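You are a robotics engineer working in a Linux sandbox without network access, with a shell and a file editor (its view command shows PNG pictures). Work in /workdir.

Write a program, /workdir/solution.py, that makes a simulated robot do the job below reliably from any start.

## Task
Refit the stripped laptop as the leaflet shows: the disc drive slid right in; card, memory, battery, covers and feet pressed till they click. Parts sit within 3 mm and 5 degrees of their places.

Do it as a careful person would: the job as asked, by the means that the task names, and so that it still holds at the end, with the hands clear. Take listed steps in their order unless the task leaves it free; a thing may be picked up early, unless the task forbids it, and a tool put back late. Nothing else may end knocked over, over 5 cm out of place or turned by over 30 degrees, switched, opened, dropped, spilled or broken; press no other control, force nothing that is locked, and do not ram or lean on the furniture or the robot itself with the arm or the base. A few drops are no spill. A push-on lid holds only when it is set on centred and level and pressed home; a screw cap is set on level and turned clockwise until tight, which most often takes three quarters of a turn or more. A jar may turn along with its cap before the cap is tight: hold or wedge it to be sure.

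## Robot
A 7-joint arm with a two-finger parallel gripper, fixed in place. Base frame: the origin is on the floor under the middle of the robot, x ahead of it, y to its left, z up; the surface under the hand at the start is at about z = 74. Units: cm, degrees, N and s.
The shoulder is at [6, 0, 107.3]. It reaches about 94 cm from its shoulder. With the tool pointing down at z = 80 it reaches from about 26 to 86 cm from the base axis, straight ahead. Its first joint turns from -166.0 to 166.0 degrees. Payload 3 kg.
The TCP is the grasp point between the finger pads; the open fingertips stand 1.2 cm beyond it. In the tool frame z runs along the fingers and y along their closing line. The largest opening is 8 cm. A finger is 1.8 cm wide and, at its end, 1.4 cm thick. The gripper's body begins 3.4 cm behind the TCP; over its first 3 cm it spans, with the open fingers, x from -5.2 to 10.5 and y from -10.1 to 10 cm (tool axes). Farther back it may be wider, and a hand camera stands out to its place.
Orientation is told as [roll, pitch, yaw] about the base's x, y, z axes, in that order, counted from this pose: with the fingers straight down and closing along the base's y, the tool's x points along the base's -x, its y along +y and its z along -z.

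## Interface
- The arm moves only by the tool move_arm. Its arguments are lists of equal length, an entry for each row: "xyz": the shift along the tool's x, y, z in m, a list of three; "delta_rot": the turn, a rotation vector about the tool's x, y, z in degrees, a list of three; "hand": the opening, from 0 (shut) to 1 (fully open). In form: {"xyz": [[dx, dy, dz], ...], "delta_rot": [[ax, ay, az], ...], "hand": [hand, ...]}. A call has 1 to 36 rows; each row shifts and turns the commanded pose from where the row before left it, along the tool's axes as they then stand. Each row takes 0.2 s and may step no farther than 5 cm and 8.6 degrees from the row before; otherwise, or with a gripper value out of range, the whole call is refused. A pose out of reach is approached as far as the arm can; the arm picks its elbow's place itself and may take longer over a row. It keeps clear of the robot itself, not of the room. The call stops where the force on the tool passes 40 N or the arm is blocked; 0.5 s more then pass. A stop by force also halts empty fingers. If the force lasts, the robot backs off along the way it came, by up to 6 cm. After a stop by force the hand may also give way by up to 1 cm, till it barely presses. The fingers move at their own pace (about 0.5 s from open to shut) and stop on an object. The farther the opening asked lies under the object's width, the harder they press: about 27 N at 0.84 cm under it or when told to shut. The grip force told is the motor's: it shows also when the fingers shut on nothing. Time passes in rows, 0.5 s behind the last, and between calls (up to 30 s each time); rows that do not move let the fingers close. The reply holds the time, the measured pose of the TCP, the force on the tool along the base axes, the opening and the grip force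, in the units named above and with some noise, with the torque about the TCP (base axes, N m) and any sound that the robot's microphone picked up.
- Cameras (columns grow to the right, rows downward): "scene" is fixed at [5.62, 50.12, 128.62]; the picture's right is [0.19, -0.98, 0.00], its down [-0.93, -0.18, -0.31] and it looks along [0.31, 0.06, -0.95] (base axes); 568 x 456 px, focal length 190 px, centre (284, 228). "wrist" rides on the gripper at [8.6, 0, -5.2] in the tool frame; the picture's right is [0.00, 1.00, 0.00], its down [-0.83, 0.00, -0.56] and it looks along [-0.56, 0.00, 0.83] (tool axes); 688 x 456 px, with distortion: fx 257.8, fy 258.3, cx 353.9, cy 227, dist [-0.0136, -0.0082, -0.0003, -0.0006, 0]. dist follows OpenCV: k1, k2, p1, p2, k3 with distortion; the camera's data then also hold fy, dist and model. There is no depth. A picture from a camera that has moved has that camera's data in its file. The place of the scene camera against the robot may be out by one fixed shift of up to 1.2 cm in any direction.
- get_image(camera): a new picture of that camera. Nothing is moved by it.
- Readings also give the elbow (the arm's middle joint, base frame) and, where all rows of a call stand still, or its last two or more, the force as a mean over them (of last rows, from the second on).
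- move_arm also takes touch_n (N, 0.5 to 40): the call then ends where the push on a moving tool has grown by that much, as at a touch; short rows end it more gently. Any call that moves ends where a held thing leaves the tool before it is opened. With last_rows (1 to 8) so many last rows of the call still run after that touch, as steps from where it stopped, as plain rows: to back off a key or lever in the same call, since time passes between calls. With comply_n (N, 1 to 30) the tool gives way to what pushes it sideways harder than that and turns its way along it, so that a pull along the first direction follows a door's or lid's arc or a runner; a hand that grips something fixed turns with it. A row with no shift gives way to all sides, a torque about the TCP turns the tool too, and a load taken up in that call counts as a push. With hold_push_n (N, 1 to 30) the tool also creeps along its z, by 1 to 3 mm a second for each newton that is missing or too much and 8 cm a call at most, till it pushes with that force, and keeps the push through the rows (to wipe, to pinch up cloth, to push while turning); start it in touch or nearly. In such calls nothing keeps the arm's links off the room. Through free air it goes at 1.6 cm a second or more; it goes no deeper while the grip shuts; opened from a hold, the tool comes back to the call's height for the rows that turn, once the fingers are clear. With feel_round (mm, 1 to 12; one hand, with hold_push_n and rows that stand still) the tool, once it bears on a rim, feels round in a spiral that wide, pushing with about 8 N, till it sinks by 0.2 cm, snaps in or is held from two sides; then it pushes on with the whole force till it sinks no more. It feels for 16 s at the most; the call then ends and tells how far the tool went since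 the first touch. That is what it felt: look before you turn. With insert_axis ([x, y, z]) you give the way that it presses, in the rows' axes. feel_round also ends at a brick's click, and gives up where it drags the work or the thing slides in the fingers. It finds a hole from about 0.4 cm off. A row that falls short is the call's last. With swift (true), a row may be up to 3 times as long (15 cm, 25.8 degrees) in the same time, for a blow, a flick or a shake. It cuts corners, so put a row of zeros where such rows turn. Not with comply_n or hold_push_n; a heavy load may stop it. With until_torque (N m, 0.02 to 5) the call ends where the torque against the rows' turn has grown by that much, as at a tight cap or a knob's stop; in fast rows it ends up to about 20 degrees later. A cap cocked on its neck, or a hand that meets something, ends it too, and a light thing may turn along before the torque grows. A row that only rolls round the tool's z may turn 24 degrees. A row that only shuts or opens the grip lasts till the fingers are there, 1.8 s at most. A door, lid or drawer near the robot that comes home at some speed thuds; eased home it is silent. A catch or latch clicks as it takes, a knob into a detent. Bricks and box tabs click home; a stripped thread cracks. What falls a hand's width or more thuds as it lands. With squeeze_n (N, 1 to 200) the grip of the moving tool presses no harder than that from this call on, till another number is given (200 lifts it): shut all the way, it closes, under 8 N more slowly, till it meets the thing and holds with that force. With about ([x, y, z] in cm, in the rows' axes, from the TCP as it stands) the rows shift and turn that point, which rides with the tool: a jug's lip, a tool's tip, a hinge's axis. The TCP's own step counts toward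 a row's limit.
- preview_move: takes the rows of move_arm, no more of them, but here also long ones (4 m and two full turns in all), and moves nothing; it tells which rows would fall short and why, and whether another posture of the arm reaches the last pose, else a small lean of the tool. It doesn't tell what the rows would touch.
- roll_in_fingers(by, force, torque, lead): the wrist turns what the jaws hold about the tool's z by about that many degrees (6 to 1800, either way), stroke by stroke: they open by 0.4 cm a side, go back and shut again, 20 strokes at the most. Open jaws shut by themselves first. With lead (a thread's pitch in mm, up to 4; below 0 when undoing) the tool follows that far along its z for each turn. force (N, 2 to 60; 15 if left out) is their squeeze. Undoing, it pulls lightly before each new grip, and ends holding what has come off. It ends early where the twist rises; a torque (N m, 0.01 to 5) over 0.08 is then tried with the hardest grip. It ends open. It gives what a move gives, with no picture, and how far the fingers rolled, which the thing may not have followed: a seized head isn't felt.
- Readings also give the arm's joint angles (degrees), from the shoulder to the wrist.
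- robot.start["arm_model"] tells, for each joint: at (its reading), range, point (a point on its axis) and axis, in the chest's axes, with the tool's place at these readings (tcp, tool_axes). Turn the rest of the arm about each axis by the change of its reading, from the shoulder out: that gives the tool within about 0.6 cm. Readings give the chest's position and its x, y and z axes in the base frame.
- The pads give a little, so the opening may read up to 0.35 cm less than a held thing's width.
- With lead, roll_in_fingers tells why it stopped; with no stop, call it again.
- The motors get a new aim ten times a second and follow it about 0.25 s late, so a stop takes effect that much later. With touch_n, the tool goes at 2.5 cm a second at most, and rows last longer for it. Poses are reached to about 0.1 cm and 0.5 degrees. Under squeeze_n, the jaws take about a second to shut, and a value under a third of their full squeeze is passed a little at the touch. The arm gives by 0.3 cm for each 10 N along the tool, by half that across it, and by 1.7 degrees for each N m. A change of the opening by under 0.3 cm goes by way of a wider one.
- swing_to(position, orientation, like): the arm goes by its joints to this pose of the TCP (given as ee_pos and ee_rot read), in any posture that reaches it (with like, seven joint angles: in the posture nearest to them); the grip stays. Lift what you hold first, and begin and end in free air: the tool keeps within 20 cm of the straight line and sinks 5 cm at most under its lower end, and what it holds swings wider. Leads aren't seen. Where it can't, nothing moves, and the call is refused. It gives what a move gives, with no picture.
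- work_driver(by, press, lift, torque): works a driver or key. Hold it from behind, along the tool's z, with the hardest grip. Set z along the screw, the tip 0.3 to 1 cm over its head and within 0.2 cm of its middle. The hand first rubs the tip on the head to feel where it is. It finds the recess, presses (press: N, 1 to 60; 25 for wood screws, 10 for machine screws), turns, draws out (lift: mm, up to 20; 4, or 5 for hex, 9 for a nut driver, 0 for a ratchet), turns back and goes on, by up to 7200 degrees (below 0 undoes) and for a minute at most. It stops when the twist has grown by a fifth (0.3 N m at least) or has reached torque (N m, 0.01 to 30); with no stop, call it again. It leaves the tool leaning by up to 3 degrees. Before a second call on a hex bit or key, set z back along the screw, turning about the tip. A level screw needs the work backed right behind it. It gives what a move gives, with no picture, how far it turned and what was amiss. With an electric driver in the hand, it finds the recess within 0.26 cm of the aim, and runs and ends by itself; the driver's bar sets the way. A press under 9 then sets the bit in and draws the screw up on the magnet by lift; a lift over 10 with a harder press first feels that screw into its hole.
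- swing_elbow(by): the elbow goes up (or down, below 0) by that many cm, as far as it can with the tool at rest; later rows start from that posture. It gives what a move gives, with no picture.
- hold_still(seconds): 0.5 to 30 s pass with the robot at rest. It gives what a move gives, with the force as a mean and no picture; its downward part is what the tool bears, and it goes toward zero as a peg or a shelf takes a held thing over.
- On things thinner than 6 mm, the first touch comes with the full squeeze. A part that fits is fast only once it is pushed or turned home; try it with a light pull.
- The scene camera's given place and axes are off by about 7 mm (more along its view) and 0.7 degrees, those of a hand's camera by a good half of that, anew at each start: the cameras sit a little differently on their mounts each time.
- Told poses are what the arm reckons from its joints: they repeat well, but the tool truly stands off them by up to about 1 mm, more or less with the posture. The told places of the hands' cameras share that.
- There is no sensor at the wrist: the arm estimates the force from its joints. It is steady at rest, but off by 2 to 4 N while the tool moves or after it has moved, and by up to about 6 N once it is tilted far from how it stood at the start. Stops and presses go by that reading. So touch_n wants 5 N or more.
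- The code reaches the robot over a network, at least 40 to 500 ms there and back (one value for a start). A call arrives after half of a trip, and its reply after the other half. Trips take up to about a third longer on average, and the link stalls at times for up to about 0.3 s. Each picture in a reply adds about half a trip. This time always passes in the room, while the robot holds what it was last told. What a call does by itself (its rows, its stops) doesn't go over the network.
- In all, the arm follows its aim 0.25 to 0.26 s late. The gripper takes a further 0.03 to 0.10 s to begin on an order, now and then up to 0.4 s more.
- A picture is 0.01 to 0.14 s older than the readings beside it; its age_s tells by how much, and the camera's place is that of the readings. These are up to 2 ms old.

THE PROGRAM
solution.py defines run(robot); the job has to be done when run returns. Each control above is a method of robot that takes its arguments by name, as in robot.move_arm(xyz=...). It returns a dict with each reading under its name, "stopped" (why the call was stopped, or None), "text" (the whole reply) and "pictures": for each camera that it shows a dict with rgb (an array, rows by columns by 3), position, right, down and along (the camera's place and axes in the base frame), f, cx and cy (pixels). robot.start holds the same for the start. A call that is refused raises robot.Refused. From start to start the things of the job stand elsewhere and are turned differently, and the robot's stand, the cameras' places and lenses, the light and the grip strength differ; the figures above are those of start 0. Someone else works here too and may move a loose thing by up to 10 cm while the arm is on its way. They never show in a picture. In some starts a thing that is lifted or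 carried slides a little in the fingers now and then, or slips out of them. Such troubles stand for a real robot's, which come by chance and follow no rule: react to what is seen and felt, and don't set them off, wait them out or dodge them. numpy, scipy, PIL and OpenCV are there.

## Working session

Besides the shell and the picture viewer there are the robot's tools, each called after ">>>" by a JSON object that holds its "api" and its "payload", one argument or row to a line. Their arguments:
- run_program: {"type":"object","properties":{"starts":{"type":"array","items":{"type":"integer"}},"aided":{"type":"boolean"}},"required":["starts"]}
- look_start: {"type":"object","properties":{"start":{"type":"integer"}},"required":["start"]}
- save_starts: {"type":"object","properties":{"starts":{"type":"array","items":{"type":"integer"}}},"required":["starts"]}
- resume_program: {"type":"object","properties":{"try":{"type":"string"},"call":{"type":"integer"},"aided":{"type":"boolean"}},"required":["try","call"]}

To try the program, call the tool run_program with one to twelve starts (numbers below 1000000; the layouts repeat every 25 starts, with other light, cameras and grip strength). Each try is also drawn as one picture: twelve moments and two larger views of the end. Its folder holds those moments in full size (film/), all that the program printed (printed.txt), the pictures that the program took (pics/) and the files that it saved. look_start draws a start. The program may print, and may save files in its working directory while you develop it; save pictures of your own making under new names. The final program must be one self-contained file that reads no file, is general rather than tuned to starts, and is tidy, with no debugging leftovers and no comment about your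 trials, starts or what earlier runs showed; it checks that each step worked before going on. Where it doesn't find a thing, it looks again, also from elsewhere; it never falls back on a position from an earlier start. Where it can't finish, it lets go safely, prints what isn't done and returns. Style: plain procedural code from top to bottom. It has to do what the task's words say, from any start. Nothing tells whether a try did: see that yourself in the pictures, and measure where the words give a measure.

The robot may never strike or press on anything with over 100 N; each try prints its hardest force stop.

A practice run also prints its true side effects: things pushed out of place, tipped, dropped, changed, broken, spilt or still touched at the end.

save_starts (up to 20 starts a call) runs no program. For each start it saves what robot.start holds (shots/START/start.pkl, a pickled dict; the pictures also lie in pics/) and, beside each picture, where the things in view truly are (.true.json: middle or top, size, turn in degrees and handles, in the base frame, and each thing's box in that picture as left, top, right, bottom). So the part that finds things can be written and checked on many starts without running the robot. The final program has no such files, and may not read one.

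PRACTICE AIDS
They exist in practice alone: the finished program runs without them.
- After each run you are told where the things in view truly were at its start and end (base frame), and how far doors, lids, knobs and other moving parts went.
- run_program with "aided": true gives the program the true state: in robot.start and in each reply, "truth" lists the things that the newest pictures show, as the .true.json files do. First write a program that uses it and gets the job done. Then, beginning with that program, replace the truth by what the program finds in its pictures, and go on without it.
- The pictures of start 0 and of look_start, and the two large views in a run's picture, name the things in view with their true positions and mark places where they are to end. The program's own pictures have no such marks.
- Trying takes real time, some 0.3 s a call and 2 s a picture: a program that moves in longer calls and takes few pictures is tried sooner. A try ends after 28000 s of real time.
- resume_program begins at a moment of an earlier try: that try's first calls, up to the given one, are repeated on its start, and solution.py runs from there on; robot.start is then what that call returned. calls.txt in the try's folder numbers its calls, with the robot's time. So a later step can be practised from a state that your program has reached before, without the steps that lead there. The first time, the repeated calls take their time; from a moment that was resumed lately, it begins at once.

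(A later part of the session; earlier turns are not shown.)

```bash
cd /workdir && cat src/30_motion.py src/40_find.py
```

```text
# ---------------------------------------------------------------- the arm

FLIP = np.diag([-1.0, 1.0, -1.0, 1.0])
TIP = 1.23  # from the TCP to the fingertips
CRUISE = 7.5  # the TCP's height over the bench on the empty hand's way
DOWN = np.array([0.0, 0.0, -1.0])


def hand_at(position, yaw, pitch=0.0):
    """A tool pose with the fingers down and the camera looking toward yaw; pitch turns its look farther down."""
    return pose(position, yaw) @ turn([0, pitch, 0]) @ FLIP


def backed(tool, distance):
    return tool @ pose([0, 0, -distance])


def tool_of(reading):
    T = pose(reading["ee_pos"])
    T[:3, :3] = Rotation.from_euler("xyz", reading["ee_rot"], degrees=True).as_matrix()
    return T @ FLIP


def forward(job, joints):
    """The tool's pose at these joint angles, and its Jacobian."""
    model = job["arm"]
    T, axes, points = pose(job["chest"]), [], []
    for axis, point, angle in zip(np.array(model["axis"]), model["point"], joints - np.array(model["at"])):
        axes.append(T[:3, :3] @ axis)
        points.append(apply(T, point))
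        T = T @ turn(axis * angle, point)
    tool = pose(model["tcp"])
    tool[:3, :3] = np.array(model["tool_axes"]).T
    tool = T @ tool
    return tool, np.c_[np.radians(np.cross(axes, tool[:3, 3] - points)), np.array(axes) / 3].T


def bearing(job, position):
    return np.degrees(np.arctan2(position[1] - job["shoulder"][1], position[0] - job["shoulder"][0]))


def radius(job, position):
    return length((position - job["shoulder"])[:2])


def solve(job, target, joints):
    """Joint angles near the given ones that reach the pose with the same swivel of the elbow, or None."""
    low, high = job["limits"]
    for _ in range(25):
        tool, jacobian = forward(job, joints)
        error = gap(tool, target) / [1, 1, 1, 3, 3, 3]
        if length(error) < 0.02:
            return joints
        jacobian[:, 2] = 0
        step = jacobian.T @ np.linalg.solve(jacobian @ jacobian.T + 1e-4 * np.eye(6), error)
        joints = np.clip(joints + step * min(1, 25 / np.abs(step).max()), low + 0.5, high - 0.5)
    return None


def posture(job, *targets):
    """Joint angles for the first pose from which the arm can go on through the others, and how easy that is (0 to 7).

    An easy posture has the elbow up and is well away from joint limits and singular postures.
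    """
    low, high = job["limits"]
    toward, middle = bearing(job, targets[0][:3, 3]), (low[6] + high[6]) / 2
    best, best_ease = None, 0.0
    for swivel in (0, -25, 25, -55, 55, -82, 82):
        roll = middle + wrap(toward - yaw_of(targets[0] @ FLIP) + 0.5 * swivel - middle)
        path, ease = [np.array([toward - swivel, 25, swivel, 140, -0.7 * swivel, 35, roll])], 7 - abs(swivel) / 60
        for target in targets:
            path.append(solve(job, target, path[-1]) if ease > best_ease else None)
            if path[-1] is None:
                break
            room = np.minimum(path[-1] - low, high - path[-1]) - [4, 4, 4, 0.8, 4, 4, 4]
            freedom = np.degrees(np.linalg.svd(forward(job, path[-1])[1])[1][-1])
            ease = min(ease, min(freedom, 4) + min(room.min() / 3, 3) - abs(swivel) / 60) if room.min() > 0 else 0
        else:
            if ease > best_ease:
                best, best_ease = path[1], ease
    return best, best_ease


def listen(job, reading):
    """Counts the parts that are heard to snap home, less those that pop out again."""
    heard = str(reading.get("heard", ""))
    job["clicks"] += heard.count("snap") + heard.count("click") - heard.count("pop")


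def note(job, reading, aim):
    """Keeps a reply and the commanded pose; tells whether the move ran to its end."""
    whole = not reading["stopped"] and not any(key.startswith("out of reach") for key in reading)
    job["reading"], job["tool"] = reading, tool_of(reading)
    job["aim"] = aim if whole else job["tool"]
    listen(job, reading)
    return whole


def move(job, *targets, step=3.0, rest=0, opening=None, **options):
    """Takes the tool along straight lines through the targets, by step cm a row, and rests for some rows."""
    if opening is not None:
        job["opening"] = float(np.clip(opening, 0, 8))
    rows, T = [], job["aim"]
    for target in targets:
        way = gap(T, target)
        count = int(max(1, np.ceil(length(way[:3]) / step), np.ceil(length(way[3:]) / min(8, 8 * step))))
        for _ in range(count):
            rows.append((T[:3, :3].T @ way[:3] / count / 100, T[:3, :3].T @ way[3:] / count, moved(T, way / count)))
            T = rows[-1][2]
    rows += [(np.zeros(3), np.zeros(3), T)] * rest
    for first in range(0, len(rows), 36):
        shifts, turns, aims = zip(*rows[first:first + 36])
        reading = job["robot"].move_arm(xyz=np.array(shifts).tolist(), delta_rot=np.array(turns).tolist(),
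                                        hand=[job["opening"] / 8] * len(aims), **options)
        if not note(job, reading, aims[-1]):
            return False
    return True


def settle(job, target):
    """Brings the tool to the target, making up for what the arm falls short by."""
    whole = move(job, target, step=0.5, touch_n=8)
    for _ in range(3):
        error = gap(job["tool"], target)[:3]
        if not whole or length(error) > 0.5 or length(error * [1, 1, 0.7]) < 0.05:
            break
        whole = move(job, pose(0.7 * error) @ job["aim"])
    return whole


def ease_in(job, target, way, first, last=0.0, give=0.2):
    """Takes the tool along the way in short stages, from first to last cm before the target; gives what is left.

    It ends early at a click, or where the tool is held back so that the arm gives by so many cm (about 3 N a mm).
    """
    clicks, stages = job["clicks"], int(np.ceil((first - last) / 0.28))
    whole = settle(job, pose(-way * first) @ target)
    for left in np.linspace(first, last, stages + 1)[:-1]:
        if not whole or (target - job["tool"])[:3, 3] @ way > left + give or job["clicks"] > clicks:
            break
        whole = move(job, pose(way * (first - last) / stages) @ job["aim"], step=0.15)
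    return (target - job["tool"])[:3, 3] @ way


def swing(job, target, joints):
    angles = Rotation.from_matrix((target @ FLIP)[:3, :3]).as_euler("xyz", degrees=True)
    try:
        reading = job["robot"].swing_to(position=target[:3, 3].tolist(), orientation=angles.tolist(), like=joints.tolist())
    except job["robot"].Refused:
        return False
    return note(job, reading, target)


def hops(job, first, last, depth=0):
    """Postures that lead from the first to the last so that the tool keeps near the straight line between them."""
    A, B = forward(job, first)[0], forward(job, last)[0]
    leans = [gap(np.eye(4), pose(yaw=-yaw_of(T @ FLIP)) @ T @ FLIP)[3:] for T in (A, B)]
    nearest = min(36, radius(job, A[:3, 3]), radius(job, B[:3, 3]))
    strays = False
    for share in (0.25, 0.75, 0.5):
        joints = first + share * (last - first)
        tool, position = forward(job, joints)[0], A[:3, 3] + share * (B - A)[:3, 3]
        position += pose(yaw=bearing(job, position))[:3, 0] * max(0, nearest - radius(job, position))
        wanted = pose(position, yaw_of(tool @ FLIP)) @ turn(leans[0] + share * (leans[1] - leans[0])) @ FLIP
        error = gap(wanted, tool)
        strays |= length(error[:3]) > 2.5 or error[2] < -0.4 or length(error[3:]) > 5
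    middle = solve(job, wanted, joints) if strays and depth < 4 else None
    if middle is None:
        return None if strays else [last]
    halves = hops(job, first, middle, depth + 1), hops(job, middle, last, depth + 1)
    return None if None in halves else halves[0] + halves[1]


def way_down(job, target, height):
    """Poses that lead down toward the target from cruising height; they keep the wrist well out from the shoulder."""
    over = raised(target, max(0.0, job["laptop"][2, 3] + height - target[2, 3]))
    wrist = backed(over, 21)[:3, 3]
    if radius(job, wrist) > 33:
        return [over]
    gate = pose(pose(yaw=bearing(job, wrist))[:3, 0] * (35 - radius(job, wrist))) @ over
    return [gate, raised(over, -min(over[2, 3] - target[2, 3], 1.4 if job["hold"] is None else 0.0))]


def cruise(job, tool):
    """The TCP's height at which the hand, turned like this, takes what it holds safely over everything."""
    if job["hold"] is None:
        return CRUISE
    corners = corners_of(job["held"]["name"], tool @ job["hold"]) - tool[:3, 3]
    top = max([3.2] + [corners_of(part["name"], part["seat"])[:, 2].max() for part in job["parts"] if part["fitted"]])
    return top + 1.3 + max(TIP + 0.3, np.max(0.09 * np.linalg.norm(corners[:, :2], axis=1) - corners[:, 2]))


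def swings(job, start, ends):
    """The postures by which the arm swings from where it is, round the leaflet, to the first of the ends; or None."""
    stops, path = [ends], [np.array(job["reading"]["joint angles"])]
    if job["leaflet"] is not None:
        behind = pose(yaw=yaw_of(job["leaflet"]))[:3, 1]
        for T in (ends[0], start):
            depth = (T - job["leaflet"])[:3, 3] @ behind + 12
            if depth > 0:
                stops.insert(0, [pose(-behind * (depth + 1)) @ T])
    for stop in stops:
        joints = posture(job, *stop)[0]
        leg = None if joints is None else hops(job, path[-1], joints)
        if leg is None:
            return None
        path += leg
    return path[1:]


def travel(job, target, *later):
    """Takes the tool over everything on the bench to the target or over it, in a posture that suits the later poses."""
    down = way_down(job, target, cruise(job, target))
    if posture(job, *down, target, *later)[0] is None:
        return False
    up = way_down(job, job["aim"], cruise(job, job["aim"]))[::-1]
    if length(gap(job["aim"], up[-1])) > 0.2 and not move(job, *up, step=1.5):
        return False
    path = swings(job, job["aim"], [*down, target, *later])
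    if path is None:
        spot = apply(pose([*job["shoulder"][:2], job["aim"][2, 3] + 4], bearing(job, job["aim"][:3, 3])), [44, 0, 0])
        if move(job, raised(job["aim"], 4), pose(spot - job["aim"][:3, 3]) @ job["aim"], step=2):
            path = swings(job, job["aim"], [*down, target, *later])
    if path is None or not all(swing(job, forward(job, joints)[0], joints) for joints in path[:-1]):
        return False
    return swing(job, down[0], path[-1]) and (len(down) == 1 or move(job, down[1], step=1.5))


def width(job):
    return job["reading"]["gripper_width"]


def force(job):
    return np.array(job["reading"].get("mean force", job["reading"]["contact_force"]))


def look(job):
    """A new view from the hand's camera, placed by the calibrated mount."""
    reading = job["robot"].get_image(camera="wrist")
    listen(job, reading)
    view = make_view(reading["pictures"]["wrist"])
    view["tool"] = view["camera"] @ inverse(job["told mount"])
    view["camera"] = view["tool"] @ job["mount"]
    view["blockers"] = [(shape(finger_pieces(width(job)), 0.1), view["tool"])]
    job["tool"] = view["tool"]
    return classify(view, white_of([view]) if job["white"] is None else job["white"])


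def calibrate(job, views, laptop):
    """Fits the camera's mount and the laptop's pose together, to the edges of the laptop and of the open fingers."""
    prior = np.diag(1 / np.square([2, 2, 1, 0.05, 0.05, 5, 0.5, 0.5, 0.5, 0.6, 0.6, 0.6]))
    for reach in (5, 4, 4, 3, 3, 2, 2, 1.5, 1.5):
        normal = prior.copy()
        pull = prior @ np.r_[gap(laptop, pose(laptop[:3, 3], yaw_of(laptop))), gap(job["mount"], job["told mount"])]
        for view in views:
            fingers = dict(view["blockers"][0][0], solids=[])
            for thing, T, seen_by, share in ((SHAPES["laptop"], laptop, view, 1), (fingers, view["tool"], dict(view, blockers=[]), 0)):
                points, slopes, offsets, clarity, _ = match_edges(seen_by, thing, T, [], reach)
                axes, eye = view["tool"][:3, :3], view["camera"][:3, 3]
                rows = np.c_[share * slopes, share * np.radians(np.cross(points - T[:3, 3], slopes)),
                             -slopes @ axes, -np.radians(np.cross(points - eye, slopes)) @ axes]
                weighted = rows.T * trust(offsets, clarity, reach) * (0.1 if share else 1)
                normal, pull = normal + weighted @ rows, pull + weighted @ offsets
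        step = np.linalg.solve(normal, pull)
        laptop, job["mount"] = moved(laptop, step[:6]), moved(job["mount"], step[6:])
        for view in views:
            view["camera"] = view["tool"] @ job["mount"]
    return laptop


def mount_from_fingers(job, views):
    """A first estimate of the camera's mount: the shift that lays the open fingers' dark pads on those in the views."""
    view = dict(views[0], camera=job["told mount"])
    grey = np.log(np.mean([v["image"].mean(2) for v in views], axis=0) + 10)
    pads = views[0]["blockers"][0][0]
    outward = np.array([(0, 0, 1), (0, -1, 0), (-1.5, 0, 0), (0, 0, 1), (0, 1, 0), (-1.5, 0, 0)])[pads["lines"]]
    best = np.zeros(3)
    for spread, apart in ((1.0, 0.14), (0.25, 0.06)):
        shifts = best + np.mgrid[-1:1:21j, -1:1:21j, -1:1:21j].reshape(3, -1).T * spread
        outer, inner = (sample(grey, project(view, pads["points"] + s * outward - shifts[:, None])) for s in (apart, -apart))
        best = shifts[np.argmax((outer - inner).mean(1))]
    job["mount"] = pose(best) @ job["told mount"]
    for view in views:
        view["camera"] = view["tool"] @ job["mount"]


def begin(robot):
    start = robot.start
    tool, chest = tool_of(start), np.array(start["chest position"])
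    told = inverse(tool) @ camera_of(start["pictures"]["wrist"])
    return {"robot": robot, "reading": start, "tool": tool, "aim": tool, "opening": 8.0, "clicks": 0, "chest": chest,
            "arm": start["arm_model"], "held": None, "hold": None,
            "shoulder": chest + start["arm_model"]["point"][0], "told mount": told, "mount": told,
            "limits": np.array(start["arm_model"]["range"]).T, "white": None, "laptop": pose([0, 0, BENCH]), "leaflet": None,
            "parts": [{"name": name, "seat": pose(seat), "pose": None, "fitted": False, "tried": [], "not at": []}
                      for name, seat in STEPS]}


# ---------------------------------------------------------------- what lies where

def place_of(job, part):
    return job["laptop"] @ part["seat"] if part["fitted"] else part["pose"]


def parts_besides(job, part):
    return [(SHAPES[other["name"]], place_of(job, other)) for other in job["parts"]
            if other is not part and place_of(job, other) is not None]


def things_besides(job, part):
    return [(SHAPES["laptop"], job["laptop"])] + parts_besides(job, part)


def middle_of(name, T):
    solids = SHAPES[name]["solids"]
    return apply(T, (solids[:, 0].min(0) + solids[:, 1].max(0)) / 2)


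def corners_of(name, T):
    return apply(T, np.concatenate([np.array(np.meshgrid(*ends.T)).reshape(3, -1).T for ends in SHAPES[name]["solids"]]))


def hand_points(narrow, wide):
    """Points on the hand, each with the room it needs, while the fingers go between two openings."""
    fingers = np.r_[grid(np.linspace(-0.9, 0.9, 9), np.linspace(narrow / 2 + 0.03, wide / 2 + 1.37, 12), TIP, 0.0),
                    grid((-0.9, 0, 0.9), np.linspace(narrow / 2 + 0.03, wide / 2 + 1.5, 4), (0.3, -0.7), 0.0),
                    grid((-1, 0, 1), wide / 2 + 2.8, -2.4, 0.3)]
    wrist = [(7 * np.cos(a), 7 * np.sin(a), z, 1.5) for a in np.arange(12) * np.pi / 6 for z in (-15, -20, -25, -30)]
    return np.r_[fingers, fingers * [1, -1, 1, 1], grid(np.linspace(-4, 3.2, 7), np.linspace(-10, 10, 17), (-3.6, -8, -12), 0.6),
                 grid(np.linspace(7.5, 10.5, 4), np.linspace(-2.2, 2.2, 5), (-4, -8), 0.6), wrist]


def hand_clear(job, tool, narrow, wide, things):
    """Whether the hand at this pose keeps off the bench, the leaflet and the things, and out from under them."""
    points = hand_points(narrow, wide)
    points, room = apply(tool, points[:, :3]), points[:, 3]
    if np.any(points[:, 2] - 1.5 * room < job["laptop"][2, 3] - 0.1):
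        return False
    if job["leaflet"] is not None:
        x, y, z = apply(inverse(job["leaflet"]), points).T
        if np.any((np.abs(x) < 21.4 + room) & (y < 30 + room) & (z < 0.4 + room)):
            return False
    for thing, T in things:
        local = apply(inverse(T), points)[:, None]
        low, high = thing["solids"][:, 0] - [0, 0, 2], thing["solids"][:, 1]
        if np.any(np.minimum(local - low, high - local).min(2) > -room[:, None]):
            return False
    return True


def look_at(job, point, side=0.0, height=CRUISE, pitch=0.0):
    """A view of the point from as nearly over it as the hand can go, turned by side from the arm's direction."""
    toward, attempts = bearing(job, point), 0
    for ahead, left, extra in sorted(grid(np.arange(-18, 16, 3), np.arange(-9, 10, 3), (0, -30, 30)),
                                     key=lambda place: length(place / [1, 1, 5])):
        position = apply(pose([point[0], point[1], job["laptop"][2, 3] + height], toward), [ahead, left, 0])
        tool = hand_at(position, toward + side + extra, pitch)
        x, y, z = apply(inverse(tool @ job["mount"]), point)
        if (33.5 < radius(job, backed(tool, 21)[:3, 3]) < 76 and abs(x) < 0.7 * z and -0.55 * z < y < 0.6 * z
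                and hand_clear(job, raised(tool, -1), 8, 8, [])):
            attempts += 1
            if travel(job, tool) or attempts == 3:
                break
    move(job, rest=1, opening=8)
    return look(job)


def find_laptop(job):
    """Finds the laptop in the room's picture or by looking round, and calibrates the hand's camera on it."""
    laptop, level, bounds = SHAPES["laptop"], pose([0, 0, BENCH + 3.2]), (-60, 105, -100, 100)
    scene = make_view(job["robot"].start["pictures"]["scene"])
    plan = chart([classify(scene, white_of([scene]))], level, bounds, 0.7)
    plan["layers"][np.linalg.norm(plan["points"][..., :2], axis=2) < 24] = 0
    bearings = [bearing(job, T[:3, 3]) for _, T in candidates(laptop, plan, 6) if 25 < radius(job, T[:3, 3]) < 75]
    for toward in bearings[:2] + [bearing(job, job["tool"][:3, 3]) + turned for turned in (0, 45, -45, 90, -90)]:
        if not travel(job, hand_at(apply(pose([*job["shoulder"][:2], BENCH + 18], toward), [40, 0, 0]), toward, 12)):
            continue
        views = [look(job)]
        rough = candidates(laptop, chart(views, level, bounds, 0.7), 1)[0][1]
        rough = colour_fit(laptop, rough, views, [0.7, 0.7, 0.1, 0.1, 0.1, 3])
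        found, support, colours = best_fit(laptop, [rough], views, [0.8, 0.8, 0.8, 0.5, 0.5, 2])
        if support > 0.4 and colours > 0.55:
            break
    else:
        return False
    job["laptop"] = pose([*found[:2, 3], BENCH], yaw_of(found))
    for point, side in (([7, -3, 0], -80), ([5, -2, 0], 0), ([1, -3, 0], 80)):
        views.append(look_at(job, apply(job["laptop"], point), side, 9))
    mount_from_fingers(job, views)
    job["laptop"] = best_fit(laptop, [job["laptop"]], views, [1.2, 1.2, 0.5, 0.05, 0.05, 2])[0]
    views[0] = look_at(job, job["laptop"][:3, 3], 0, 15, 20)
    job["laptop"] = calibrate(job, views, job["laptop"])
    job["views"] = views
    return True


def track_laptop(job, views, blockers):
    """Brings the laptop's pose up to date, for it lies loose on the bench; tells whether the views show it."""
    laptop = SHAPES["laptop"]
    found, support = fit(laptop, job["laptop"], views, [0.3, 0.3, 0.03, 0.01, 0.01, 1], blockers)
    if support < 0.45:
        guesses = [job["laptop"] @ pose(yaw=yaw) for yaw in np.arange(-6, 6.1, 1.5)]
        found, support, _ = best_fit(laptop, guesses, views, [1.5, 1.5, 0.03, 0.01, 0.01, 2], blockers)
    if support > 0.35:
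        job["laptop"] = pose(found[:3, 3], yaw_of(found))
    return support > 0.35


def find_leaflet(job, views):
    leaflet, lean = SHAPES["leaflet"], turn([63, 0, 0])
    poses = np.array([job["laptop"] @ pose([x, y, 0], yaw) @ lean
                      for x, y, yaw in grid(np.arange(-24, 25, 1.5), np.arange(14, 42), (-5, 0, 5))])
    rough = colour_fit(leaflet, poses[np.argmax(likeness(leaflet, poses, views))], views, [1, 1, 0.01, 0.1, 0.1, 4])
    guesses = [moved(rough, [0, 0, 0, 0, 0, yaw]) for yaw in np.arange(-5, 5.1, 0.7)]
    found, _, colours = best_fit(leaflet, guesses, views, [1.2, 1.2, 0.01, 0.03, 0.03, 3])
    if colours > 0.62:
        job["leaflet"] = found
    return colours > 0.62


def pin_down(job, part, T, views):
    """The part's exact pose near T, and how sure that is: about 0.7 for a good match, under 0.45 for none."""
    name, blockers = part["name"], things_besides(job, part)
    thing, middle = SHAPES[name], middle_of(name, T)
    views = sorted(views, key=lambda view: -in_sight(view, apply(T, thing["points"]), []).mean()
                   / length(view["camera"][:3, 3] - middle))[:3]
    x, y, _ = np.abs(apply(inverse(job["laptop"]), middle))
    ground = job["laptop"][2, 3] + (3.2 if x < 16.7 and y < 11.4 else 0.15)
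    if name == "foot":
        lies = (np.eye(4), pose([0, 0.8, 0.7]) @ turn([90, 0, 0]), pose([-0.8, 0, 1.2]) @ turn([0, 90, 0]))
        guesses = [T] + [pose([*middle[:2], ground], yaw) @ lie for yaw in range(0, 180, 12) for lie in lies]
        slack = [1.0, 1.0, 0.2, 0.5, 0.5, 8]
    else:
        tilt = 15 if name in ("processor", "card", "memory") else 4
        turns = (0,) if name in TURNS else (0, 90, 180, 270) if name in ("processor", "card") else (0, 180)
        spread = np.array([0.5, 0.5, 0.6, tilt, tilt, 10])
        guesses = [T] + [colour_fit(thing, turn(T[:3, 2] * yaw, middle) @ T, views, spread) for yaw in turns]
        best = guesses[np.argmax(likeness(thing, np.array(guesses), views))]
        for x, y in ((0, 0), (2, 0), (-2, 0), (0, 2), (0, -2)):
            guesses.append(colour_fit(thing, pose(best[:3, 3], yaw_of(best)) @ turn([x * tilt, y * tilt, 0]), views, spread / 2))
        slack = [0.4, 0.4, 0.4, tilt / 2, tilt / 2, 5]
    found, support, colours = best_fit(thing, guesses, views, slack, blockers)
    if abs(found[2, 3] - job["laptop"][2, 3] - 2.2) > 2.6:
        return found, 0.0
    return found, support ** 0.65 * colours ** 0.35


def find_parts(job, views, on_laptop=False):
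    """Seeks each part whose place isn't known in the views, leaving out what other things account for."""
    known = parts_besides(job, None) if on_laptop else things_besides(job, None)
    if job["leaflet"] is not None:
        known.append((SHAPES["leaflet"], job["leaflet"]))
    unexplained = without(views, known)
    for part in sorted(job["parts"], key=lambda part: ("drive", "vented cover", part["name"]).index(part["name"])):
        if place_of(job, part) is None:
            level = SHAPES[part["name"]]["spots"][0][0][0, 2] + (2.8 if on_laptop else 0.2 if part["name"] in ("foot", "battery") else 1.2)
            plan = chart(unexplained, raised(job["laptop"], level), (-66, 56, -24, 42), 0.3)
            best = 0.45
            for score, rough in candidates(SHAPES[part["name"]], plan, 16 if part["name"] == "foot" else 5):
                if score > 0.25 and best < 0.68:
                    found, sure = pin_down(job, part, rough, views)
                    taken = [apply(T, thing["solids"][0].mean(0)) for thing, T in parts_besides(job, part)]
                    sure -= 0.15 * sum(length(middle_of(part["name"], found) - point) < 1.2 for point in part["not at"] + 9 * taken)
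                    if sure > best:
                        part["pose"], best = found, sure
            if part["pose"] is not None:
                unexplained = without(unexplained, [(SHAPES[part["name"]], part["pose"])])


def survey(job, side=0.0):
    """Looks the bench over, on both sides of the laptop, for the leaflet and the loose parts."""
    views = job["views"] + [look_at(job, apply(job["laptop"], [0, 6, 0]), side, 14)]
    job["white"] = white_of(views) if job["white"] is None else job["white"]
    views = [classify(view, job["white"]) for view in views]
    if not find_leaflet(job, views):
        views += [look_at(job, apply(job["laptop"], [x, 4, 0]), -x, 16, -8) for x in (-12, 12)]
        find_leaflet(job, views)
    for x, y, pitch in ((-28, 6, 10), (-44, -8, 15), (0, -14, 25), (33, -8, 20), (33, 9, 8)):
        views.append(look_at(job, apply(job["laptop"], [x, y, 0]), side, 14, pitch))
    find_leaflet(job, views)
    find_parts(job, views)
    job["views"] = []
    return views


def search(job, part, near):
    """Looks for a part that isn't where it was: first round that point, then over the whole bench from two sides."""
    part["pose"] = None
    for side in (None, -25, 25):
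        views = survey(job, side) if side else [look_at(job, near, turned, 13, 20) for turned in (-35, 35)]
        for on_laptop in (False, True):
            if part["pose"] is None:
                find_parts(job, views, on_laptop)
        if part["pose"] is not None:
            return True
    return False


def locate(job, part):
    """Measures a loose part's pose in two close views, searching for it if need be; tells whether it was found."""
    for _ in range(3):
        if part["pose"] is None and not search(job, part, job["tool"][:3, 3]):
            return False
        middle = middle_of(part["name"], part["pose"])
        height = max(CRUISE, min(12, np.ptp(SHAPES[part["name"]]["points"][:, 0])))
        views = [look_at(job, middle, side, height, 2 * (height - CRUISE)) for side in (-40, 40)]
        part["pose"], sure = pin_down(job, part, part["pose"], views)
        if sure > 0.55:
            return True
        part["pose"] = None
        part["not at"].append(middle)
    return False
```

```bash
cd /workdir && cat src/50_pick.py src/60_place.py
```

```text
# ---------------------------------------------------------------- picking up

def ease_of(job, tool):
    """How easily the arm brings the tool down to this pose: from 0, not at all, to 7."""
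    return posture(job, *way_down(job, backed(tool, 2.2), CRUISE), tool)[1]


def seat_of(job, part):
    return job["laptop"] @ part["seat"]


def squared(job, part, T):
    """Of the poses in which the part looks as it does at T, the one turned least from its seat."""
    off = wrap(yaw_of(T) - yaw_of(job["laptop"]))
    return T @ pose(yaw=wrap(off, TURNS.get(part["name"], 360)) - off)


def entry_height(part):
    """A height over the seat at which the part is clear of the seat's walls."""
    return 2.1 if part["name"] == "battery" else 1.0 if part["name"] == "disk" else 0.8


def release_height(job, part, grasp, breadth):
    """How far over its seat the fingers have room to let go of the part; None if they can't bring it near enough."""
    tool, things = seat_of(job, part) @ grasp, things_besides(job, part)
    for lift in np.arange(0, entry_height(part) - 0.1, 0.04):
        if hand_clear(job, raised(tool, lift), breadth, breadth + 0.45, things):
            return lift
    return None


def grasps(part):
    """Ways to grip the part, plainest first: a cost, a label, the tool's pose in the part's frame, and the width."""
    ways = []
    for rank, (x, y, tip, yaw, breadth) in enumerate(GRIPS[part["name"]]):
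        for flip in (0, 180):
            slope = np.degrees(np.arcsin((part["pose"] @ pose(yaw=yaw + flip))[2, 1]))
            for roll in {0.0, -slope / 2, -slope} if 3 < abs(slope) < 42 else {0.0}:
                for pitch in (0, 10, -10, 20, -20, 30, -30, 47, -47):
                    height = tip + 0.9 * abs(np.sin(np.radians(pitch))) - breadth / 2 * abs(np.sin(np.radians(roll)))
                    grasp = pose([x, y, 0], yaw + flip) @ turn([roll, 0, 0]) @ backed(hand_at([0, 0, height], 0, pitch), TIP)
                    cost = rank + abs(pitch) / 12 + abs(roll) / 5 + 3 * part["tried"].count(rank)
                    ways.append((cost, rank, grasp, breadth))
    return sorted(ways, key=lambda way: way[0])


def choose_grasp(job, part):
    """The best grip that is in reach and clear of other things, if possible one that also serves at the seat."""
    things, floor = things_besides(job, part), corners_of(part["name"], part["pose"])[:, 2].min()
    best, best_cost = None, np.inf
    for cost, label, grasp, breadth in grasps(part):
        tool, seated = part["pose"] @ grasp, seat_of(job, part) @ grasp
        for margin in (1.8, 1.0, 0.5):
            opening = min(8, breadth + margin)
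            lowest = apply(tool, grid((-0.9, 0.9), (-opening / 2 - 1.35, opening / 2 + 1.35), TIP))[:, 2].min()
            if cost < best_cost and lowest > floor - 0.06 and hand_clear(job, tool, breadth, opening + 0.2, things):
                here, there, lift = ease_of(job, tool), ease_of(job, seated), release_height(job, part, grasp, breadth)
                twist = max(abs(wrap(yaw_of(T @ FLIP) - bearing(job, T[:3, 3]))) for T in (tool, seated))
                total = cost + 0.5 / margin + twist / 400 + (7 - here) / 6
                total += 12 if lift is None or not there else 4 * lift / entry_height(part) + (7 - there) / 6
                if total < best_cost and here:
                    best, best_cost = (label, grasp, breadth, opening), total
                break
    return best


def refit(job, part, T, views, slack):
    return fit(SHAPES[part["name"]], T, views, slack, things_besides(job, part))


def grip(job, part, label, grasp, breadth, opening):
    """Goes down to the part, checking that it is still there, and shuts the fingers; tells whether they hold it."""
    hover = backed(part["pose"] @ grasp, 2.2)
    part["tried"].append(label)
    if not travel(job, hover, part["pose"] @ grasp) or not move(job, hover, step=1.0, opening=opening, rest=1):
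        return False
    found, support = refit(job, part, part["pose"], [look(job)], [0.1, 0.1, 0.01, 0.1, 0.1, 0.7])
    if support < 0.35:
        part["tried"].pop()
        return False
    part["pose"], target = found, found @ grasp
    if ease_in(job, target, target[:3, 2], 0.55, give=0.15) < 0.15:
        hold = inverse(job["tool"]) @ found
        hold[1, 3] = inverse(grasp)[1, 3]
        move(job, rest=3, opening=0)
        if max(0.15, 0.75 * breadth - 0.2) < width(job) < breadth + 0.15:
            job.update({"held": part, "hold": hold, "held width": width(job), "held support": 0.5})
            part["tried"].pop()
            return True
        move(job, rest=2, opening=opening)
    move(job, backed(job["tool"], 2.5), step=0.6)
    return False


def holding(job):
    """Whether the part is still in the fingers; if it has slipped out, its place is no longer known."""
    if job["hold"] is not None and width(job) < min(0.2, job["held width"] / 2):
        job["hold"] = job["held"]["pose"] = None
    return job["hold"] is not None


def track_held(job, part, view):
    """Brings the part's pose in the hand up to date, for it may slide there; tells whether it is still held well."""
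    if not holding(job):
        return False
    thing, axes = SHAPES[part["name"]], view["tool"][:3, :3]
    found, support = fit(thing, view["tool"] @ job["hold"], [view], [0.15, 0.08, 0.04, 0.4, 2, 1], axes=axes)
    if support < 0.8 * job["held support"]:
        guesses = [view["tool"] @ pose([x, 0, z]) @ turn([0, pitch, 0], [0, 0, 1]) @ job["hold"]
                   for x, z, pitch in grid(np.arange(-1.2, 1.3, 0.3), (-0.5, -0.25, 0, 0.25), (-24, -16, -8, 0, 8, 16, 24))]
        other, better = max((fit(thing, T, [view], [0.3, 0.1, 0.2, 3, 6, 2], axes=axes) for T in guesses), key=lambda f: f[1])
        if better > support + 0.08:
            found, support = other, better
    job["hold"], job["held support"], part["pose"] = inverse(view["tool"]) @ found, support, found
    return support > 0.25 and abs(width(job) - job["held width"]) < 0.7


def let_go(job, margin=0.4):
    """Eases off, opens the fingers a little and draws them off."""
    if job["aim"][2, 3] < job["tool"][2, 3] - 0.15:
        move(job, raised(job["aim"], job["tool"][2, 3] - job["aim"][2, 3] - 0.08), step=0.3)
    move(job, rest=3, opening=width(job) + margin)
    move(job, backed(job["aim"], 2.2), step=0.5)
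    job["hold"] = None


def pick_up(job, part):
    if not locate(job, part):
        return False
    part["pose"] = squared(job, part, part["pose"])
    choice = choose_grasp(job, part)
    if choice is None or not grip(job, part, *choice):
        return False
    move(job, raised(job["aim"], 2.0), step=0.5)
    return track_held(job, part, look(job))


def set_aside(job, part):
    """Sets the held part down on the laptop's flat left half, as upright as the hand allows, to take a better grip."""
    things, spots = things_besides(job, part), ((-9.7, -0.5), (-9.7, -7), (-9.7, 3.5))
    for lean, yaw, spot in sorted(grid((0, 8, -8, 16, -16, 24, -24), np.arange(-180, 180, 30), range(3)),
                                  key=lambda way: abs(way[0]) + abs(way[1]) / 100 + way[2]):
        if not holding(job):
            return
        T = job["laptop"] @ pose(yaw=yaw) @ turn(inverse(job["hold"])[:3, 1] * lean)
        T[:3, 3] += apply(job["laptop"], [*spots[int(spot)], 0]) - middle_of(part["name"], T)
        corners = apply(inverse(job["laptop"]), corners_of(part["name"], T))
        tool = T @ inverse(job["hold"])
        tips = apply(inverse(job["laptop"]) @ tool, grid((-0.9, 0.9), (-width(job) / 2 - 1.8, width(job) / 2 + 1.8), TIP))
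        tool = raised(tool, 3.23 - min(corners[:, 2].min(), tips[:, 2].min()))
        if np.ptp(corners[:, 0]) < 11 and hand_clear(job, tool, width(job), width(job) + 0.8, things) and travel(job, tool):
            ease_in(job, tool, DOWN, 0.55, give=0.12)
            break
    else:
        move(job, raised(job["aim"], job["laptop"][2, 3] + TIP - job["aim"][2, 3]), step=0.3, touch_n=6)
    if holding(job):
        part["pose"], part["tried"] = job["tool"] @ job["hold"], []
        let_go(job, 0.8)


# ---------------------------------------------------------------- fitting

def line_up(job, part):
    """Looks at the held part and the laptop; gives the tool's pose that seats the part and the height to let go at."""
    view = look(job)
    if not track_held(job, part, view) or not track_laptop(job, [view], parts_besides(job, None)):
        return None, None
    grasp = inverse(job["hold"])
    return seat_of(job, part) @ grasp, release_height(job, part, grasp, width(job) + 0.1)


def put_in(job, part):
    """Lowers the held part into its seat, feeling round if it catches, and lets go; tells whether it got that far."""
    above, clicks, grasp = entry_height(part), job["clicks"], inverse(job["hold"])
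    if release_height(job, part, grasp, width(job) + 0.1) is None or not travel(job, seat_of(job, part) @ grasp):
        return False
    goal, lift = line_up(job, part)
    for x, y in ((0, 0), (0, 0), (0, 0.08), (0, -0.08), (0.08, 0), (-0.08, 0), (0, 0)):
        if lift is not None:
            move(job, raised(goal, above + 0.1), step=0.5, rest=1, touch_n=8 if job["aim"][2, 3] > goal[2, 3] + above else 40)
            goal, lift = line_up(job, part)
        if lift is None:
            return False
        beyond = 0.0 if lift else 0.28 if part["name"] in CLICKS else 0.05
        left = ease_in(job, pose(job["laptop"][:3, :2] @ [x, y]) @ goal, DOWN, above, lift - beyond, give=0.25)
        if job["clicks"] > clicks or left < lift + 0.14 or not holding(job):
            break
    let_go(job)
    part["pose"] = seat_of(job, part)
    return True


def inspect(job, part):
    """How far the part is off its seat, in two close views: three shifts and three turns, or None if it isn't there."""
    views = [look_at(job, middle_of(part["name"], seat_of(job, part)), side) for side in (-50, 50)]
    track_laptop(job, views, parts_besides(job, None))
    seat, size = seat_of(job, part), np.ptp(SHAPES[part["name"]]["points"], axis=0)
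    guesses = [seat @ pose([0, 0, z]) @ turn(np.degrees([x / size[1], y / size[0], 0])) for z, x, y in
               ((0, 0, 0), (0.3, 0, 0), (0.6, 0, 0), (0.2, 0.4, 0), (0.2, -0.4, 0), (0.2, 0, 0.4), (0.2, 0, -0.4))]
    found, support = max((refit(job, part, T, views, [0.2, 0.2, 0.2, 4, 4, 3]) for T in guesses), key=lambda f: f[1])
    if support < 0.35:
        return None
    part["pose"] = found
    return gap(np.eye(4), inverse(seat) @ found)


def press(job, part, give):
    """Presses on the part's middle with the shut fingers, and rubs it round a little unless it clicks."""
    top, clicks = SHAPES[part["name"]]["solids"][:2, 1, 2].max() + 0.03, job["clicks"]
    tools = [seat_of(job, part) @ hand_at([0, 0, top + TIP], GRIPS[part["name"]][0][3] + flip) for flip in (0, 180)]
    tool = max(tools, key=lambda tool: ease_of(job, tool))
    if travel(job, tool) and move(job, rest=2, opening=0):
        ease_in(job, tool, DOWN, 0.9, -give, give)
        if job["clicks"] == clicks:
            move(job, *[pose([x, y, 0]) @ job["aim"] for x, y in circle(0, 0, 0.16)[::2] + [(0, 0)]], step=0.1)
        move(job, raised(tool, 2), step=0.5)


def secure(job, part, clicks):
    """Checks that the part sits right and has clicked if it is to, pressing it where it lies in its seat but isn't home."""
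    for give in (0.45, 0.7, None) if part["name"] in CLICKS else (0.1, 0.15, None):
        if job["clicks"] > clicks:
            return True
        off = inspect(job, part)
        if off is None or length(off[:2]) > 0.3 or length(off[3:]) > 14:
            return False
        if part["name"] not in CLICKS and off[2] < 0.13 and length(off[:2]) < 0.2 and length(off[3:]) < 2.5:
            return True
        if give:
            press(job, part, give)
    return False


def fit_part(job, part):
    """Fetches the part, sets it into its seat and secures it; starts afresh from wherever it lies if that fails."""
    for _ in range(TRIES):
        clicks = job["clicks"]
        if pick_up(job, part) and put_in(job, part) and secure(job, part, clicks):
            return True
        if holding(job):
            set_aside(job, part)
    return False
```

```bash
cd /workdir && cat src/70_drive.py src/90_run.py dev/dbg.py dev/mkd.sh dev/xlib.py dev/e10.py
```

```text
# ---------------------------------------------------------------- the disc drive

def drive_path(job, start, swung):
    """Poses that lift the drive, turn it by so much and bring it before its bay."""
    mouth = job["laptop"] @ pose([-25.5, -3.6, 2.7], yaw_of(start) + swung - yaw_of(job["laptop"]))
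    lifted = pose([*start[:2, 3], mouth[2, 3]], yaw_of(start))
    clear = pose(apply(job["laptop"], [-28, -6, 2.7]), yaw_of(start))
    return [raised(start, 0.8), lifted, clear] + [clear @ pose(yaw=a) for a in np.linspace(0, swung, 12)[1:]] + [mouth]


def plan_drive(job, part):
    """A grip on a tip of the drive's front plate, and the path along which the arm can turn the drive farthest."""
    needed, things = wrap(yaw_of(job["laptop"]) - yaw_of(part["pose"])), things_besides(job, part)
    ways = [way for way in grasps(part) if abs(way[2][2, 2]) > 0.9999]
    for swung in (needed, needed - 360 * np.sign(needed), needed / 2):
        path = drive_path(job, part["pose"], swung)
        for _, label, grasp, breadth in ways:
            tool = part["pose"] @ grasp
            tools = [T @ grasp for T in [part["pose"]] + path + [path[-1] @ pose([6, 0, -1])]]
            if hand_clear(job, tool, breadth, 2.0, things) and posture(job, *way_down(job, tool, CRUISE), *tools)[1]:
                return label, grasp, breadth, path, swung != needed / 2
    return None


def start_drive(job, part):
    """Takes the drive by its front plate, turns it, and puts its far end into the bay."""
    plan = plan_drive(job, part)
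    if plan is None:
        return
    label, grasp, breadth, path, whole = plan
    if not grip(job, part, label, grasp, breadth, 2.0):
        return
    if not whole:
        path[-1] = raised(path[-2], -0.9)
    if move(job, *[T @ inverse(job["hold"]) for T in path], step=0.5):
        for x in (-24.2, -23.9, -20.5) if whole else ():
            if not track_held(job, part, look(job)):
                break
            target = job["laptop"] @ pose([x, -3.6, 1.55]) @ inverse(job["hold"])
            move(job, target, step=0.25, touch_n=6)
    if holding(job):
        part["pose"] = job["tool"] @ job["hold"]
        let_go(job, 1.5)


def push_drive(job, part):
    """Pushes on the drive's front plate with the sides of the fingers; tells whether it is home then."""
    front = apply(inverse(job["laptop"]) @ part["pose"], [-6.67, 0, 0])[0]
    for yaw in (0, 180):
        first, last = (job["laptop"] @ hand_at([x, -3.6, 1.8 + TIP], yaw) for x in (front - 1.6, -18.12))
        if travel(job, first, last) and move(job, raised(first, 1.8), step=1.0, opening=1.2):
            if not move(job, first, step=0.3, touch_n=6):
                return False
            ease_in(job, last, job["laptop"][:3, 0], 0.4, -0.12, give=0.12)
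            pushed = job["tool"]
            move(job, pose(-0.7 * job["laptop"][:3, 0]) @ pushed, step=0.4)
            part["pose"] = part["pose"] @ pose([apply(inverse(part["pose"]), pushed[:3, 3])[0] + 7.57, 0, 0])
            views = [look_at(job, apply(job["laptop"], [-18, -3.6, 2]), side, 8) for side in (-90, -20)]
            track_laptop(job, views, parts_besides(job, None))
            part["pose"], support = refit(job, part, part["pose"], views, [0.2, 0.05, 0.02, 0.1, 0.1, 0.2])
            return support > 0.3 and length(gap(seat_of(job, part), part["pose"])[:2]) < 0.22
    return False


def fit_drive(job, part):
    for _ in range(TRIES + 1):
        views = [look_at(job, apply(job["laptop"], [-15, -3.6, 2]), side, 10) for side in (-75, 0)]
        track_laptop(job, views, parts_besides(job, None))
        if locate(job, part):
            off = gap(np.eye(4), inverse(seat_of(job, part)) @ part["pose"])
            if off[0] < -12.5 or abs(off[1]) > 0.5 or abs(off[2]) > 0.4 or length(off[3:]) > 5:
                start_drive(job, part)
            elif push_drive(job, part):
                return True
    return False


# ---------------------------------------------------------------- the job

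def run(robot):
    job = begin(robot)
    if not find_laptop(job):
        print("Not done: the laptop wasn't found.")
        return
    survey(job)
    for part in job["parts"]:
        part["fitted"] = fit_drive(job, part) if part["name"] == "drive" else fit_part(job, part)
        if not part["fitted"]:
            break
    look_at(job, job["laptop"][:3, 3], 0, 18, 20)
    missing = [part["name"] for part in job["parts"] if not part["fitted"]]
    print("Not fitted: " + ", ".join(missing) + "." if missing else "All parts are fitted.")


# ======== debug layer
import pickle,time,os,sys,traceback
np.set_printoptions(suppress=True,linewidth=220,precision=2)
_BASE=['stopped','text','time','ee_pos','ee_rot','contact_force','torque','gripper_width','gripper_force','joint angles','elbow',"joints allow a turn about the tool's z of",'chest position','chest axes','truth','pictures','mean force','stops so far','arm_model']
_D=dict(n=0,depth=0,log=None,job=None,sum=[],t0=time.time())
def _log(*a): print('  '*_D['depth']+' '.join(str(x) for x in a),file=_D['log'],flush=True)
def _rel(T):
    R=inverse(_D['job']['laptop'])@T;return np.r_[R[:3,3],gap(np.eye(4),pose(yaw=-yaw_of(R))@R)[3:5],yaw_of(R)]
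def _fmt(x):
    if isinstance(x,np.ndarray) and x.shape==(4,4): return str(_rel(x if x[2,2]>-.3 else x@FLIP))
    if isinstance(x,dict): return x.get('name','v%s'%x.get('id','') if 'image' in x else '')
    if isinstance(x,(list,tuple)): return '('+','.join(_fmt(i) for i in x[:5])+')'
    if isinstance(x,(float,np.floating)): return '%.2f'%x
    return str(x)
class _R:
    def __init__(s,r): s.r=r;s.start=r.start;s.Refused=r.Refused
    def __getattr__(s,n):
        def f(**k):
            try: r=getattr(s.r,n)(**k)
            except s.r.Refused as e: _log('REFUSED',n,str(e)[:200]);raise
            _D['n']+=1;_D['last']=r
            if 'left the tool' in str(r.get('stopped'))+r['text']: _D['sum'].append('SLIP#%d'%_D['n'])
            if r.get('heard'): _D['sum'].append(r['heard'])
            if time.time()-_D['t0']>LIMIT: raise SystemExit('time limit')
            ex=[(a[:40],str(v)[:110]) for a,v in r.items() if a not in _BASE]+([r['stopped'][:80]] if r.get('stopped') and n!='move_arm' else [])
            if n!='get_image' and(n=='move_arm' or ex):
                L=_D['job']['laptop'];_log('#%d'%_D['n'],n[:2],'t%.0f'%r['time'],_rel(tool_of(r)@FLIP),'F',(np.array(r.get('mean force',r['contact_force']))@L[:3,:3]).round(1),'w',r['gripper_width'],*ex)
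            return r
        return f
def _wrap(name,args=True):
    g=globals()[name]
    def f(*a,**k):
        if args:_log(name,*[_fmt(x) for x in a[1:]]);_D['depth']+=1
        try: r=g(*a,**k)
        finally: _D['depth']-=args
        job=_D['job']
        if name=='track_held' and job['hold'] is None: _log('LOST')
        elif name=='track_held': _log('held',gap(np.eye(4),FLIP@job['hold']@pose(yaw=-yaw_of(FLIP@job['hold']))),'yaw %.1f'%yaw_of(FLIP@job['hold']),'s %.2f'%job['held support'],'at',_fmt(a[1]['pose']),_fmt(a[2]),r)
        elif name=='track_laptop': _log('laptop',job['laptop'][:3,3],'%.2f'%yaw_of(job['laptop']),'s %.2f'%_D['sup'],_fmt(a[1]),r)
        elif name=='choose_grasp': _log('grasp',None if r is None else (r[0],_fmt(a[1]['pose']@r[1]),r[3],'lift',release_height(job,a[1],r[1],r[2])))
        elif name=='pin_down': _log('pin',a[1]['name'],_fmt(r),_fmt(a[3]) if len(a[3])<4 else '')
        elif name=='ease_in': _log('ease_in',_fmt(a[1]),a[3:],'left %.2f'%r)
        else: _log('->',name,_fmt(r))
        if name in('grip','put_in','press','set_aside','search','inspect','start_drive','push_drive'): _D['sum'].append(name[:4]+('' if r is True or r is np.True_ else ':'+_fmt(r)))
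        return r
    globals()[name]=f
for _n in('find_laptop','survey','search','locate','grip','set_aside','put_in','inspect','press','start_drive','push_drive'):_wrap(_n)
for _n in('track_held','track_laptop','choose_grasp','pin_down','find_leaflet','refit','ease_in'):_wrap(_n,False)
_fit=fit
def fit(*a,**k):
    r=_fit(*a,**k);_D['sup']=r[1];return r
_travel=travel
def travel(job,T,*l):
    r=_travel(job,T,*l)
    _D['nt']=0 if r else _D.get('nt',0)+1
    if not r:_log('no travel',_fmt(T),job['reading']['stopped'],job['reading']['joint angles'])
    if _D['nt']>8: raise SystemExit('too many failed travels')
    return r
_look=look
def look(job):
    v=_look(job);v['id']=_D['n']
    pickle.dump(dict(view={k:x for k,x in v.items() if k not in('image','colours','blockers')},rgb=cv2.imencode('.png',np.asarray(_D['last']['pictures']['wrist']['rgb'],np.uint8))[1],width=width(job),truth=_D['last'].get('truth'),job={k:x for k,x in job.items() if k not in('robot','views','reading')}),open('v%d.pkl'%_D['n'],'wb'))
    return v
def run(robot):
    _D['log']=open('log.txt','w');robot=_R(robot);t0=time.time()
    if RESUME:
        job=pickle.load(open(RESUME,'rb'));_D['n']=job.pop('n');job['robot']=robot;_D['job']=job
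        for p,(n,s) in zip(job['parts'],STEPS): p['seat']=pose(s)
    else:
        job=_D['job']=begin(robot)
        if not find_laptop(job): print('NO LAPTOP');return
        survey(job);_log('parts',*['\n   %s %s'%(p['name'],_fmt(p['pose'])) for p in job['parts']])
    for i,part in enumerate(job['parts']):
        if part['fitted'] or part.get('skipped') or (ONLY and i not in ONLY): continue
        job['reading']={k:v for k,v in job['reading'].items() if k!='pictures'}
        pickle.dump(dict({k:x for k,x in job.items() if k!='robot'},n=_D['n']),open('job%d_%d.pkl'%(i,_D['n']),'wb'))
        _log('=====',i,part['name'],'call',_D['n']);_D['sum']=[];n0=_D['n']
        part['fitted']=fit_drive(job,part) if part['name']=='drive' else fit_part(job,part)
        part['skipped']=not part['fitted']
        if VERBOSE or not part['fitted'] or len(_D['sum'])>5: print(i,part['name'],n0,'OK' if part['fitted'] else 'FAILED',*_D['sum'][:14])
        if not part['fitted'] and not GO_ON: break
    look_at(job,job['laptop'][:3,3],0,18,20)
    print('fitted',sum(bool(p['fitted']) for p in job['parts']),'clicks',job['clicks'],'calls',_D['n'],'t',job['reading']['time'],'real %.0f'%(time.time()-t0),'L',job['laptop'][:3,3],'%.2f'%yaw_of(job['laptop']))
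LIMIT=900;RESUME=None;ONLY=None;GO_ON=True;VERBOSE=True
#!/bin/bash
cd /workdir; cat src/*.py dev/dbg.py > solution.py; echo "$1" >> solution.py; python3 -m py_compile solution.py; date
import pickle,time
np.set_printoptions(suppress=True,linewidth=200,precision=2)
BASE=['stopped','text','time','ee_pos','ee_rot','contact_force','torque','gripper_width','gripper_force','joint angles','elbow',"joints allow a turn about the tool's z of",'chest position','chest axes','truth','pictures','mean force','stops so far','arm_model']
TN={'laptop processor':'processor','heat pipe':'heat pipe','laptop fan':'fan','small solid-state disk':'disk','slim disc drive':'drive','wireless card':'card','laptop memory stick':'memory','long battery pack':'battery','vented bay cover':'vented cover','plain bay cover':'plain cover','push-in foot':'foot','stripped laptop':'laptop'}
def truth_poses(T):
    o={}
    for t in T:
        if t['name'] in TN:
            P=pose([*t['centre'][:2],t['centre'][2]-t['size'][2]/2 if t['tilt'] else t['foot_top_z'][0]],t['yaw'])
            if t['name']=='heat pipe':P=P@pose([-5.24,-.63,0])
            o.setdefault(TN[t['name']],[]).append(P)
    return o
def say(job,tag):
    r=job['reading'];L=job['laptop']
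    print(tag,apply(inverse(L),r['ee_pos']),'e',gap(job['aim'],job['tool']),'F',(force(job)@L[:3,:3]).round(1),'w',r['gripper_width'],r['gripper_force'],[(k[:30],str(v)[:90]) for k,v in r.items() if k not in BASE])
def keep(view,name): pickle.dump(dict(view,image=view['image'].round().astype(np.uint8)),open(f'w_{name}.pkl','wb'));return view
def travel0(job,T):
    z=job['laptop'][2,3]+8
    if job['aim'][2,3]<z-1: move(job,raised(job['aim'],z-job['aim'][2,3]))
    U=raised(T,max(0,z-T[2,3]));A=job['aim'];n=int(length(gap(A,U)[:3])//35)+1
    for i in range(1,n+1):
        W=moved(A,gap(A,U)*i/n);q=posture(job,W)
        if q is None or not swing(job,W,q): print('no swing',i,n)
    if T[2,3]<z: move(job,T)
def setup(robot):
    job=begin(robot);P=truth_poses(robot.start['truth']);L=P['heat pipe'][0]@pose([31.3+5.24,-15.25+.63,-1.3]);job['laptop']=L;vs=[]
    for p,y,pi in (([5,-2,9],90,0),([7,-3,9],0,0),([1,-3,9],175,0),([0,2,15],90,20)):
        travel0(job,L@hand_at(p,y,pi));move(job,rest=1);vs.append(look(job))
    mount_from_fingers(job,vs);print('mount0',gap(job['told mount'],job['mount']))
    job['laptop']=calibrate(job,vs,L);print('mount',gap(job['told mount'],job['mount']),'laptop',gap(L,job['laptop']))
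    return job,P
def run(robot):
    job=begin(robot);P=truth_poses(robot.start['truth']);L=P['heat pipe'][0]@pose([31.3+5.24,-15.25+.63,-1.3]);job['laptop']=L
    def tr():
        r=robot.get_image(camera='wrist');t=[t for t in r['truth'] if 'drive' in t['name']][0]
        D=pose(t['centre'],t['yaw']);R=inverse(job['tool']@FLIP)@D;return R[:2,3],round(yaw_of(R)),t['tilt']
    D=P['drive'][0];D[2,3]=L[2,3]+1.5
    T=hand_at(D[:3,3]+[0,0,1.28+TIP],bearing(job,D[:3,3])+60)
    travel(job,T);print(tr())
    for depth,step in((.3,.5),(.3,.25),(.15,.25),(.15,.5),(.45,.25),(.45,.5),(.3,.5)):
        ease_in(job,T,DOWN,.3,-depth,give=2);o=[force(job)[2]]
        for a in(-40,40,-10,10):
            ok=move(job,turn([0,0,a],T[:3,3])@job['aim'],step=step);o+=[ok,force(job)[2]]
        print(depth,step,*o,tr())
```

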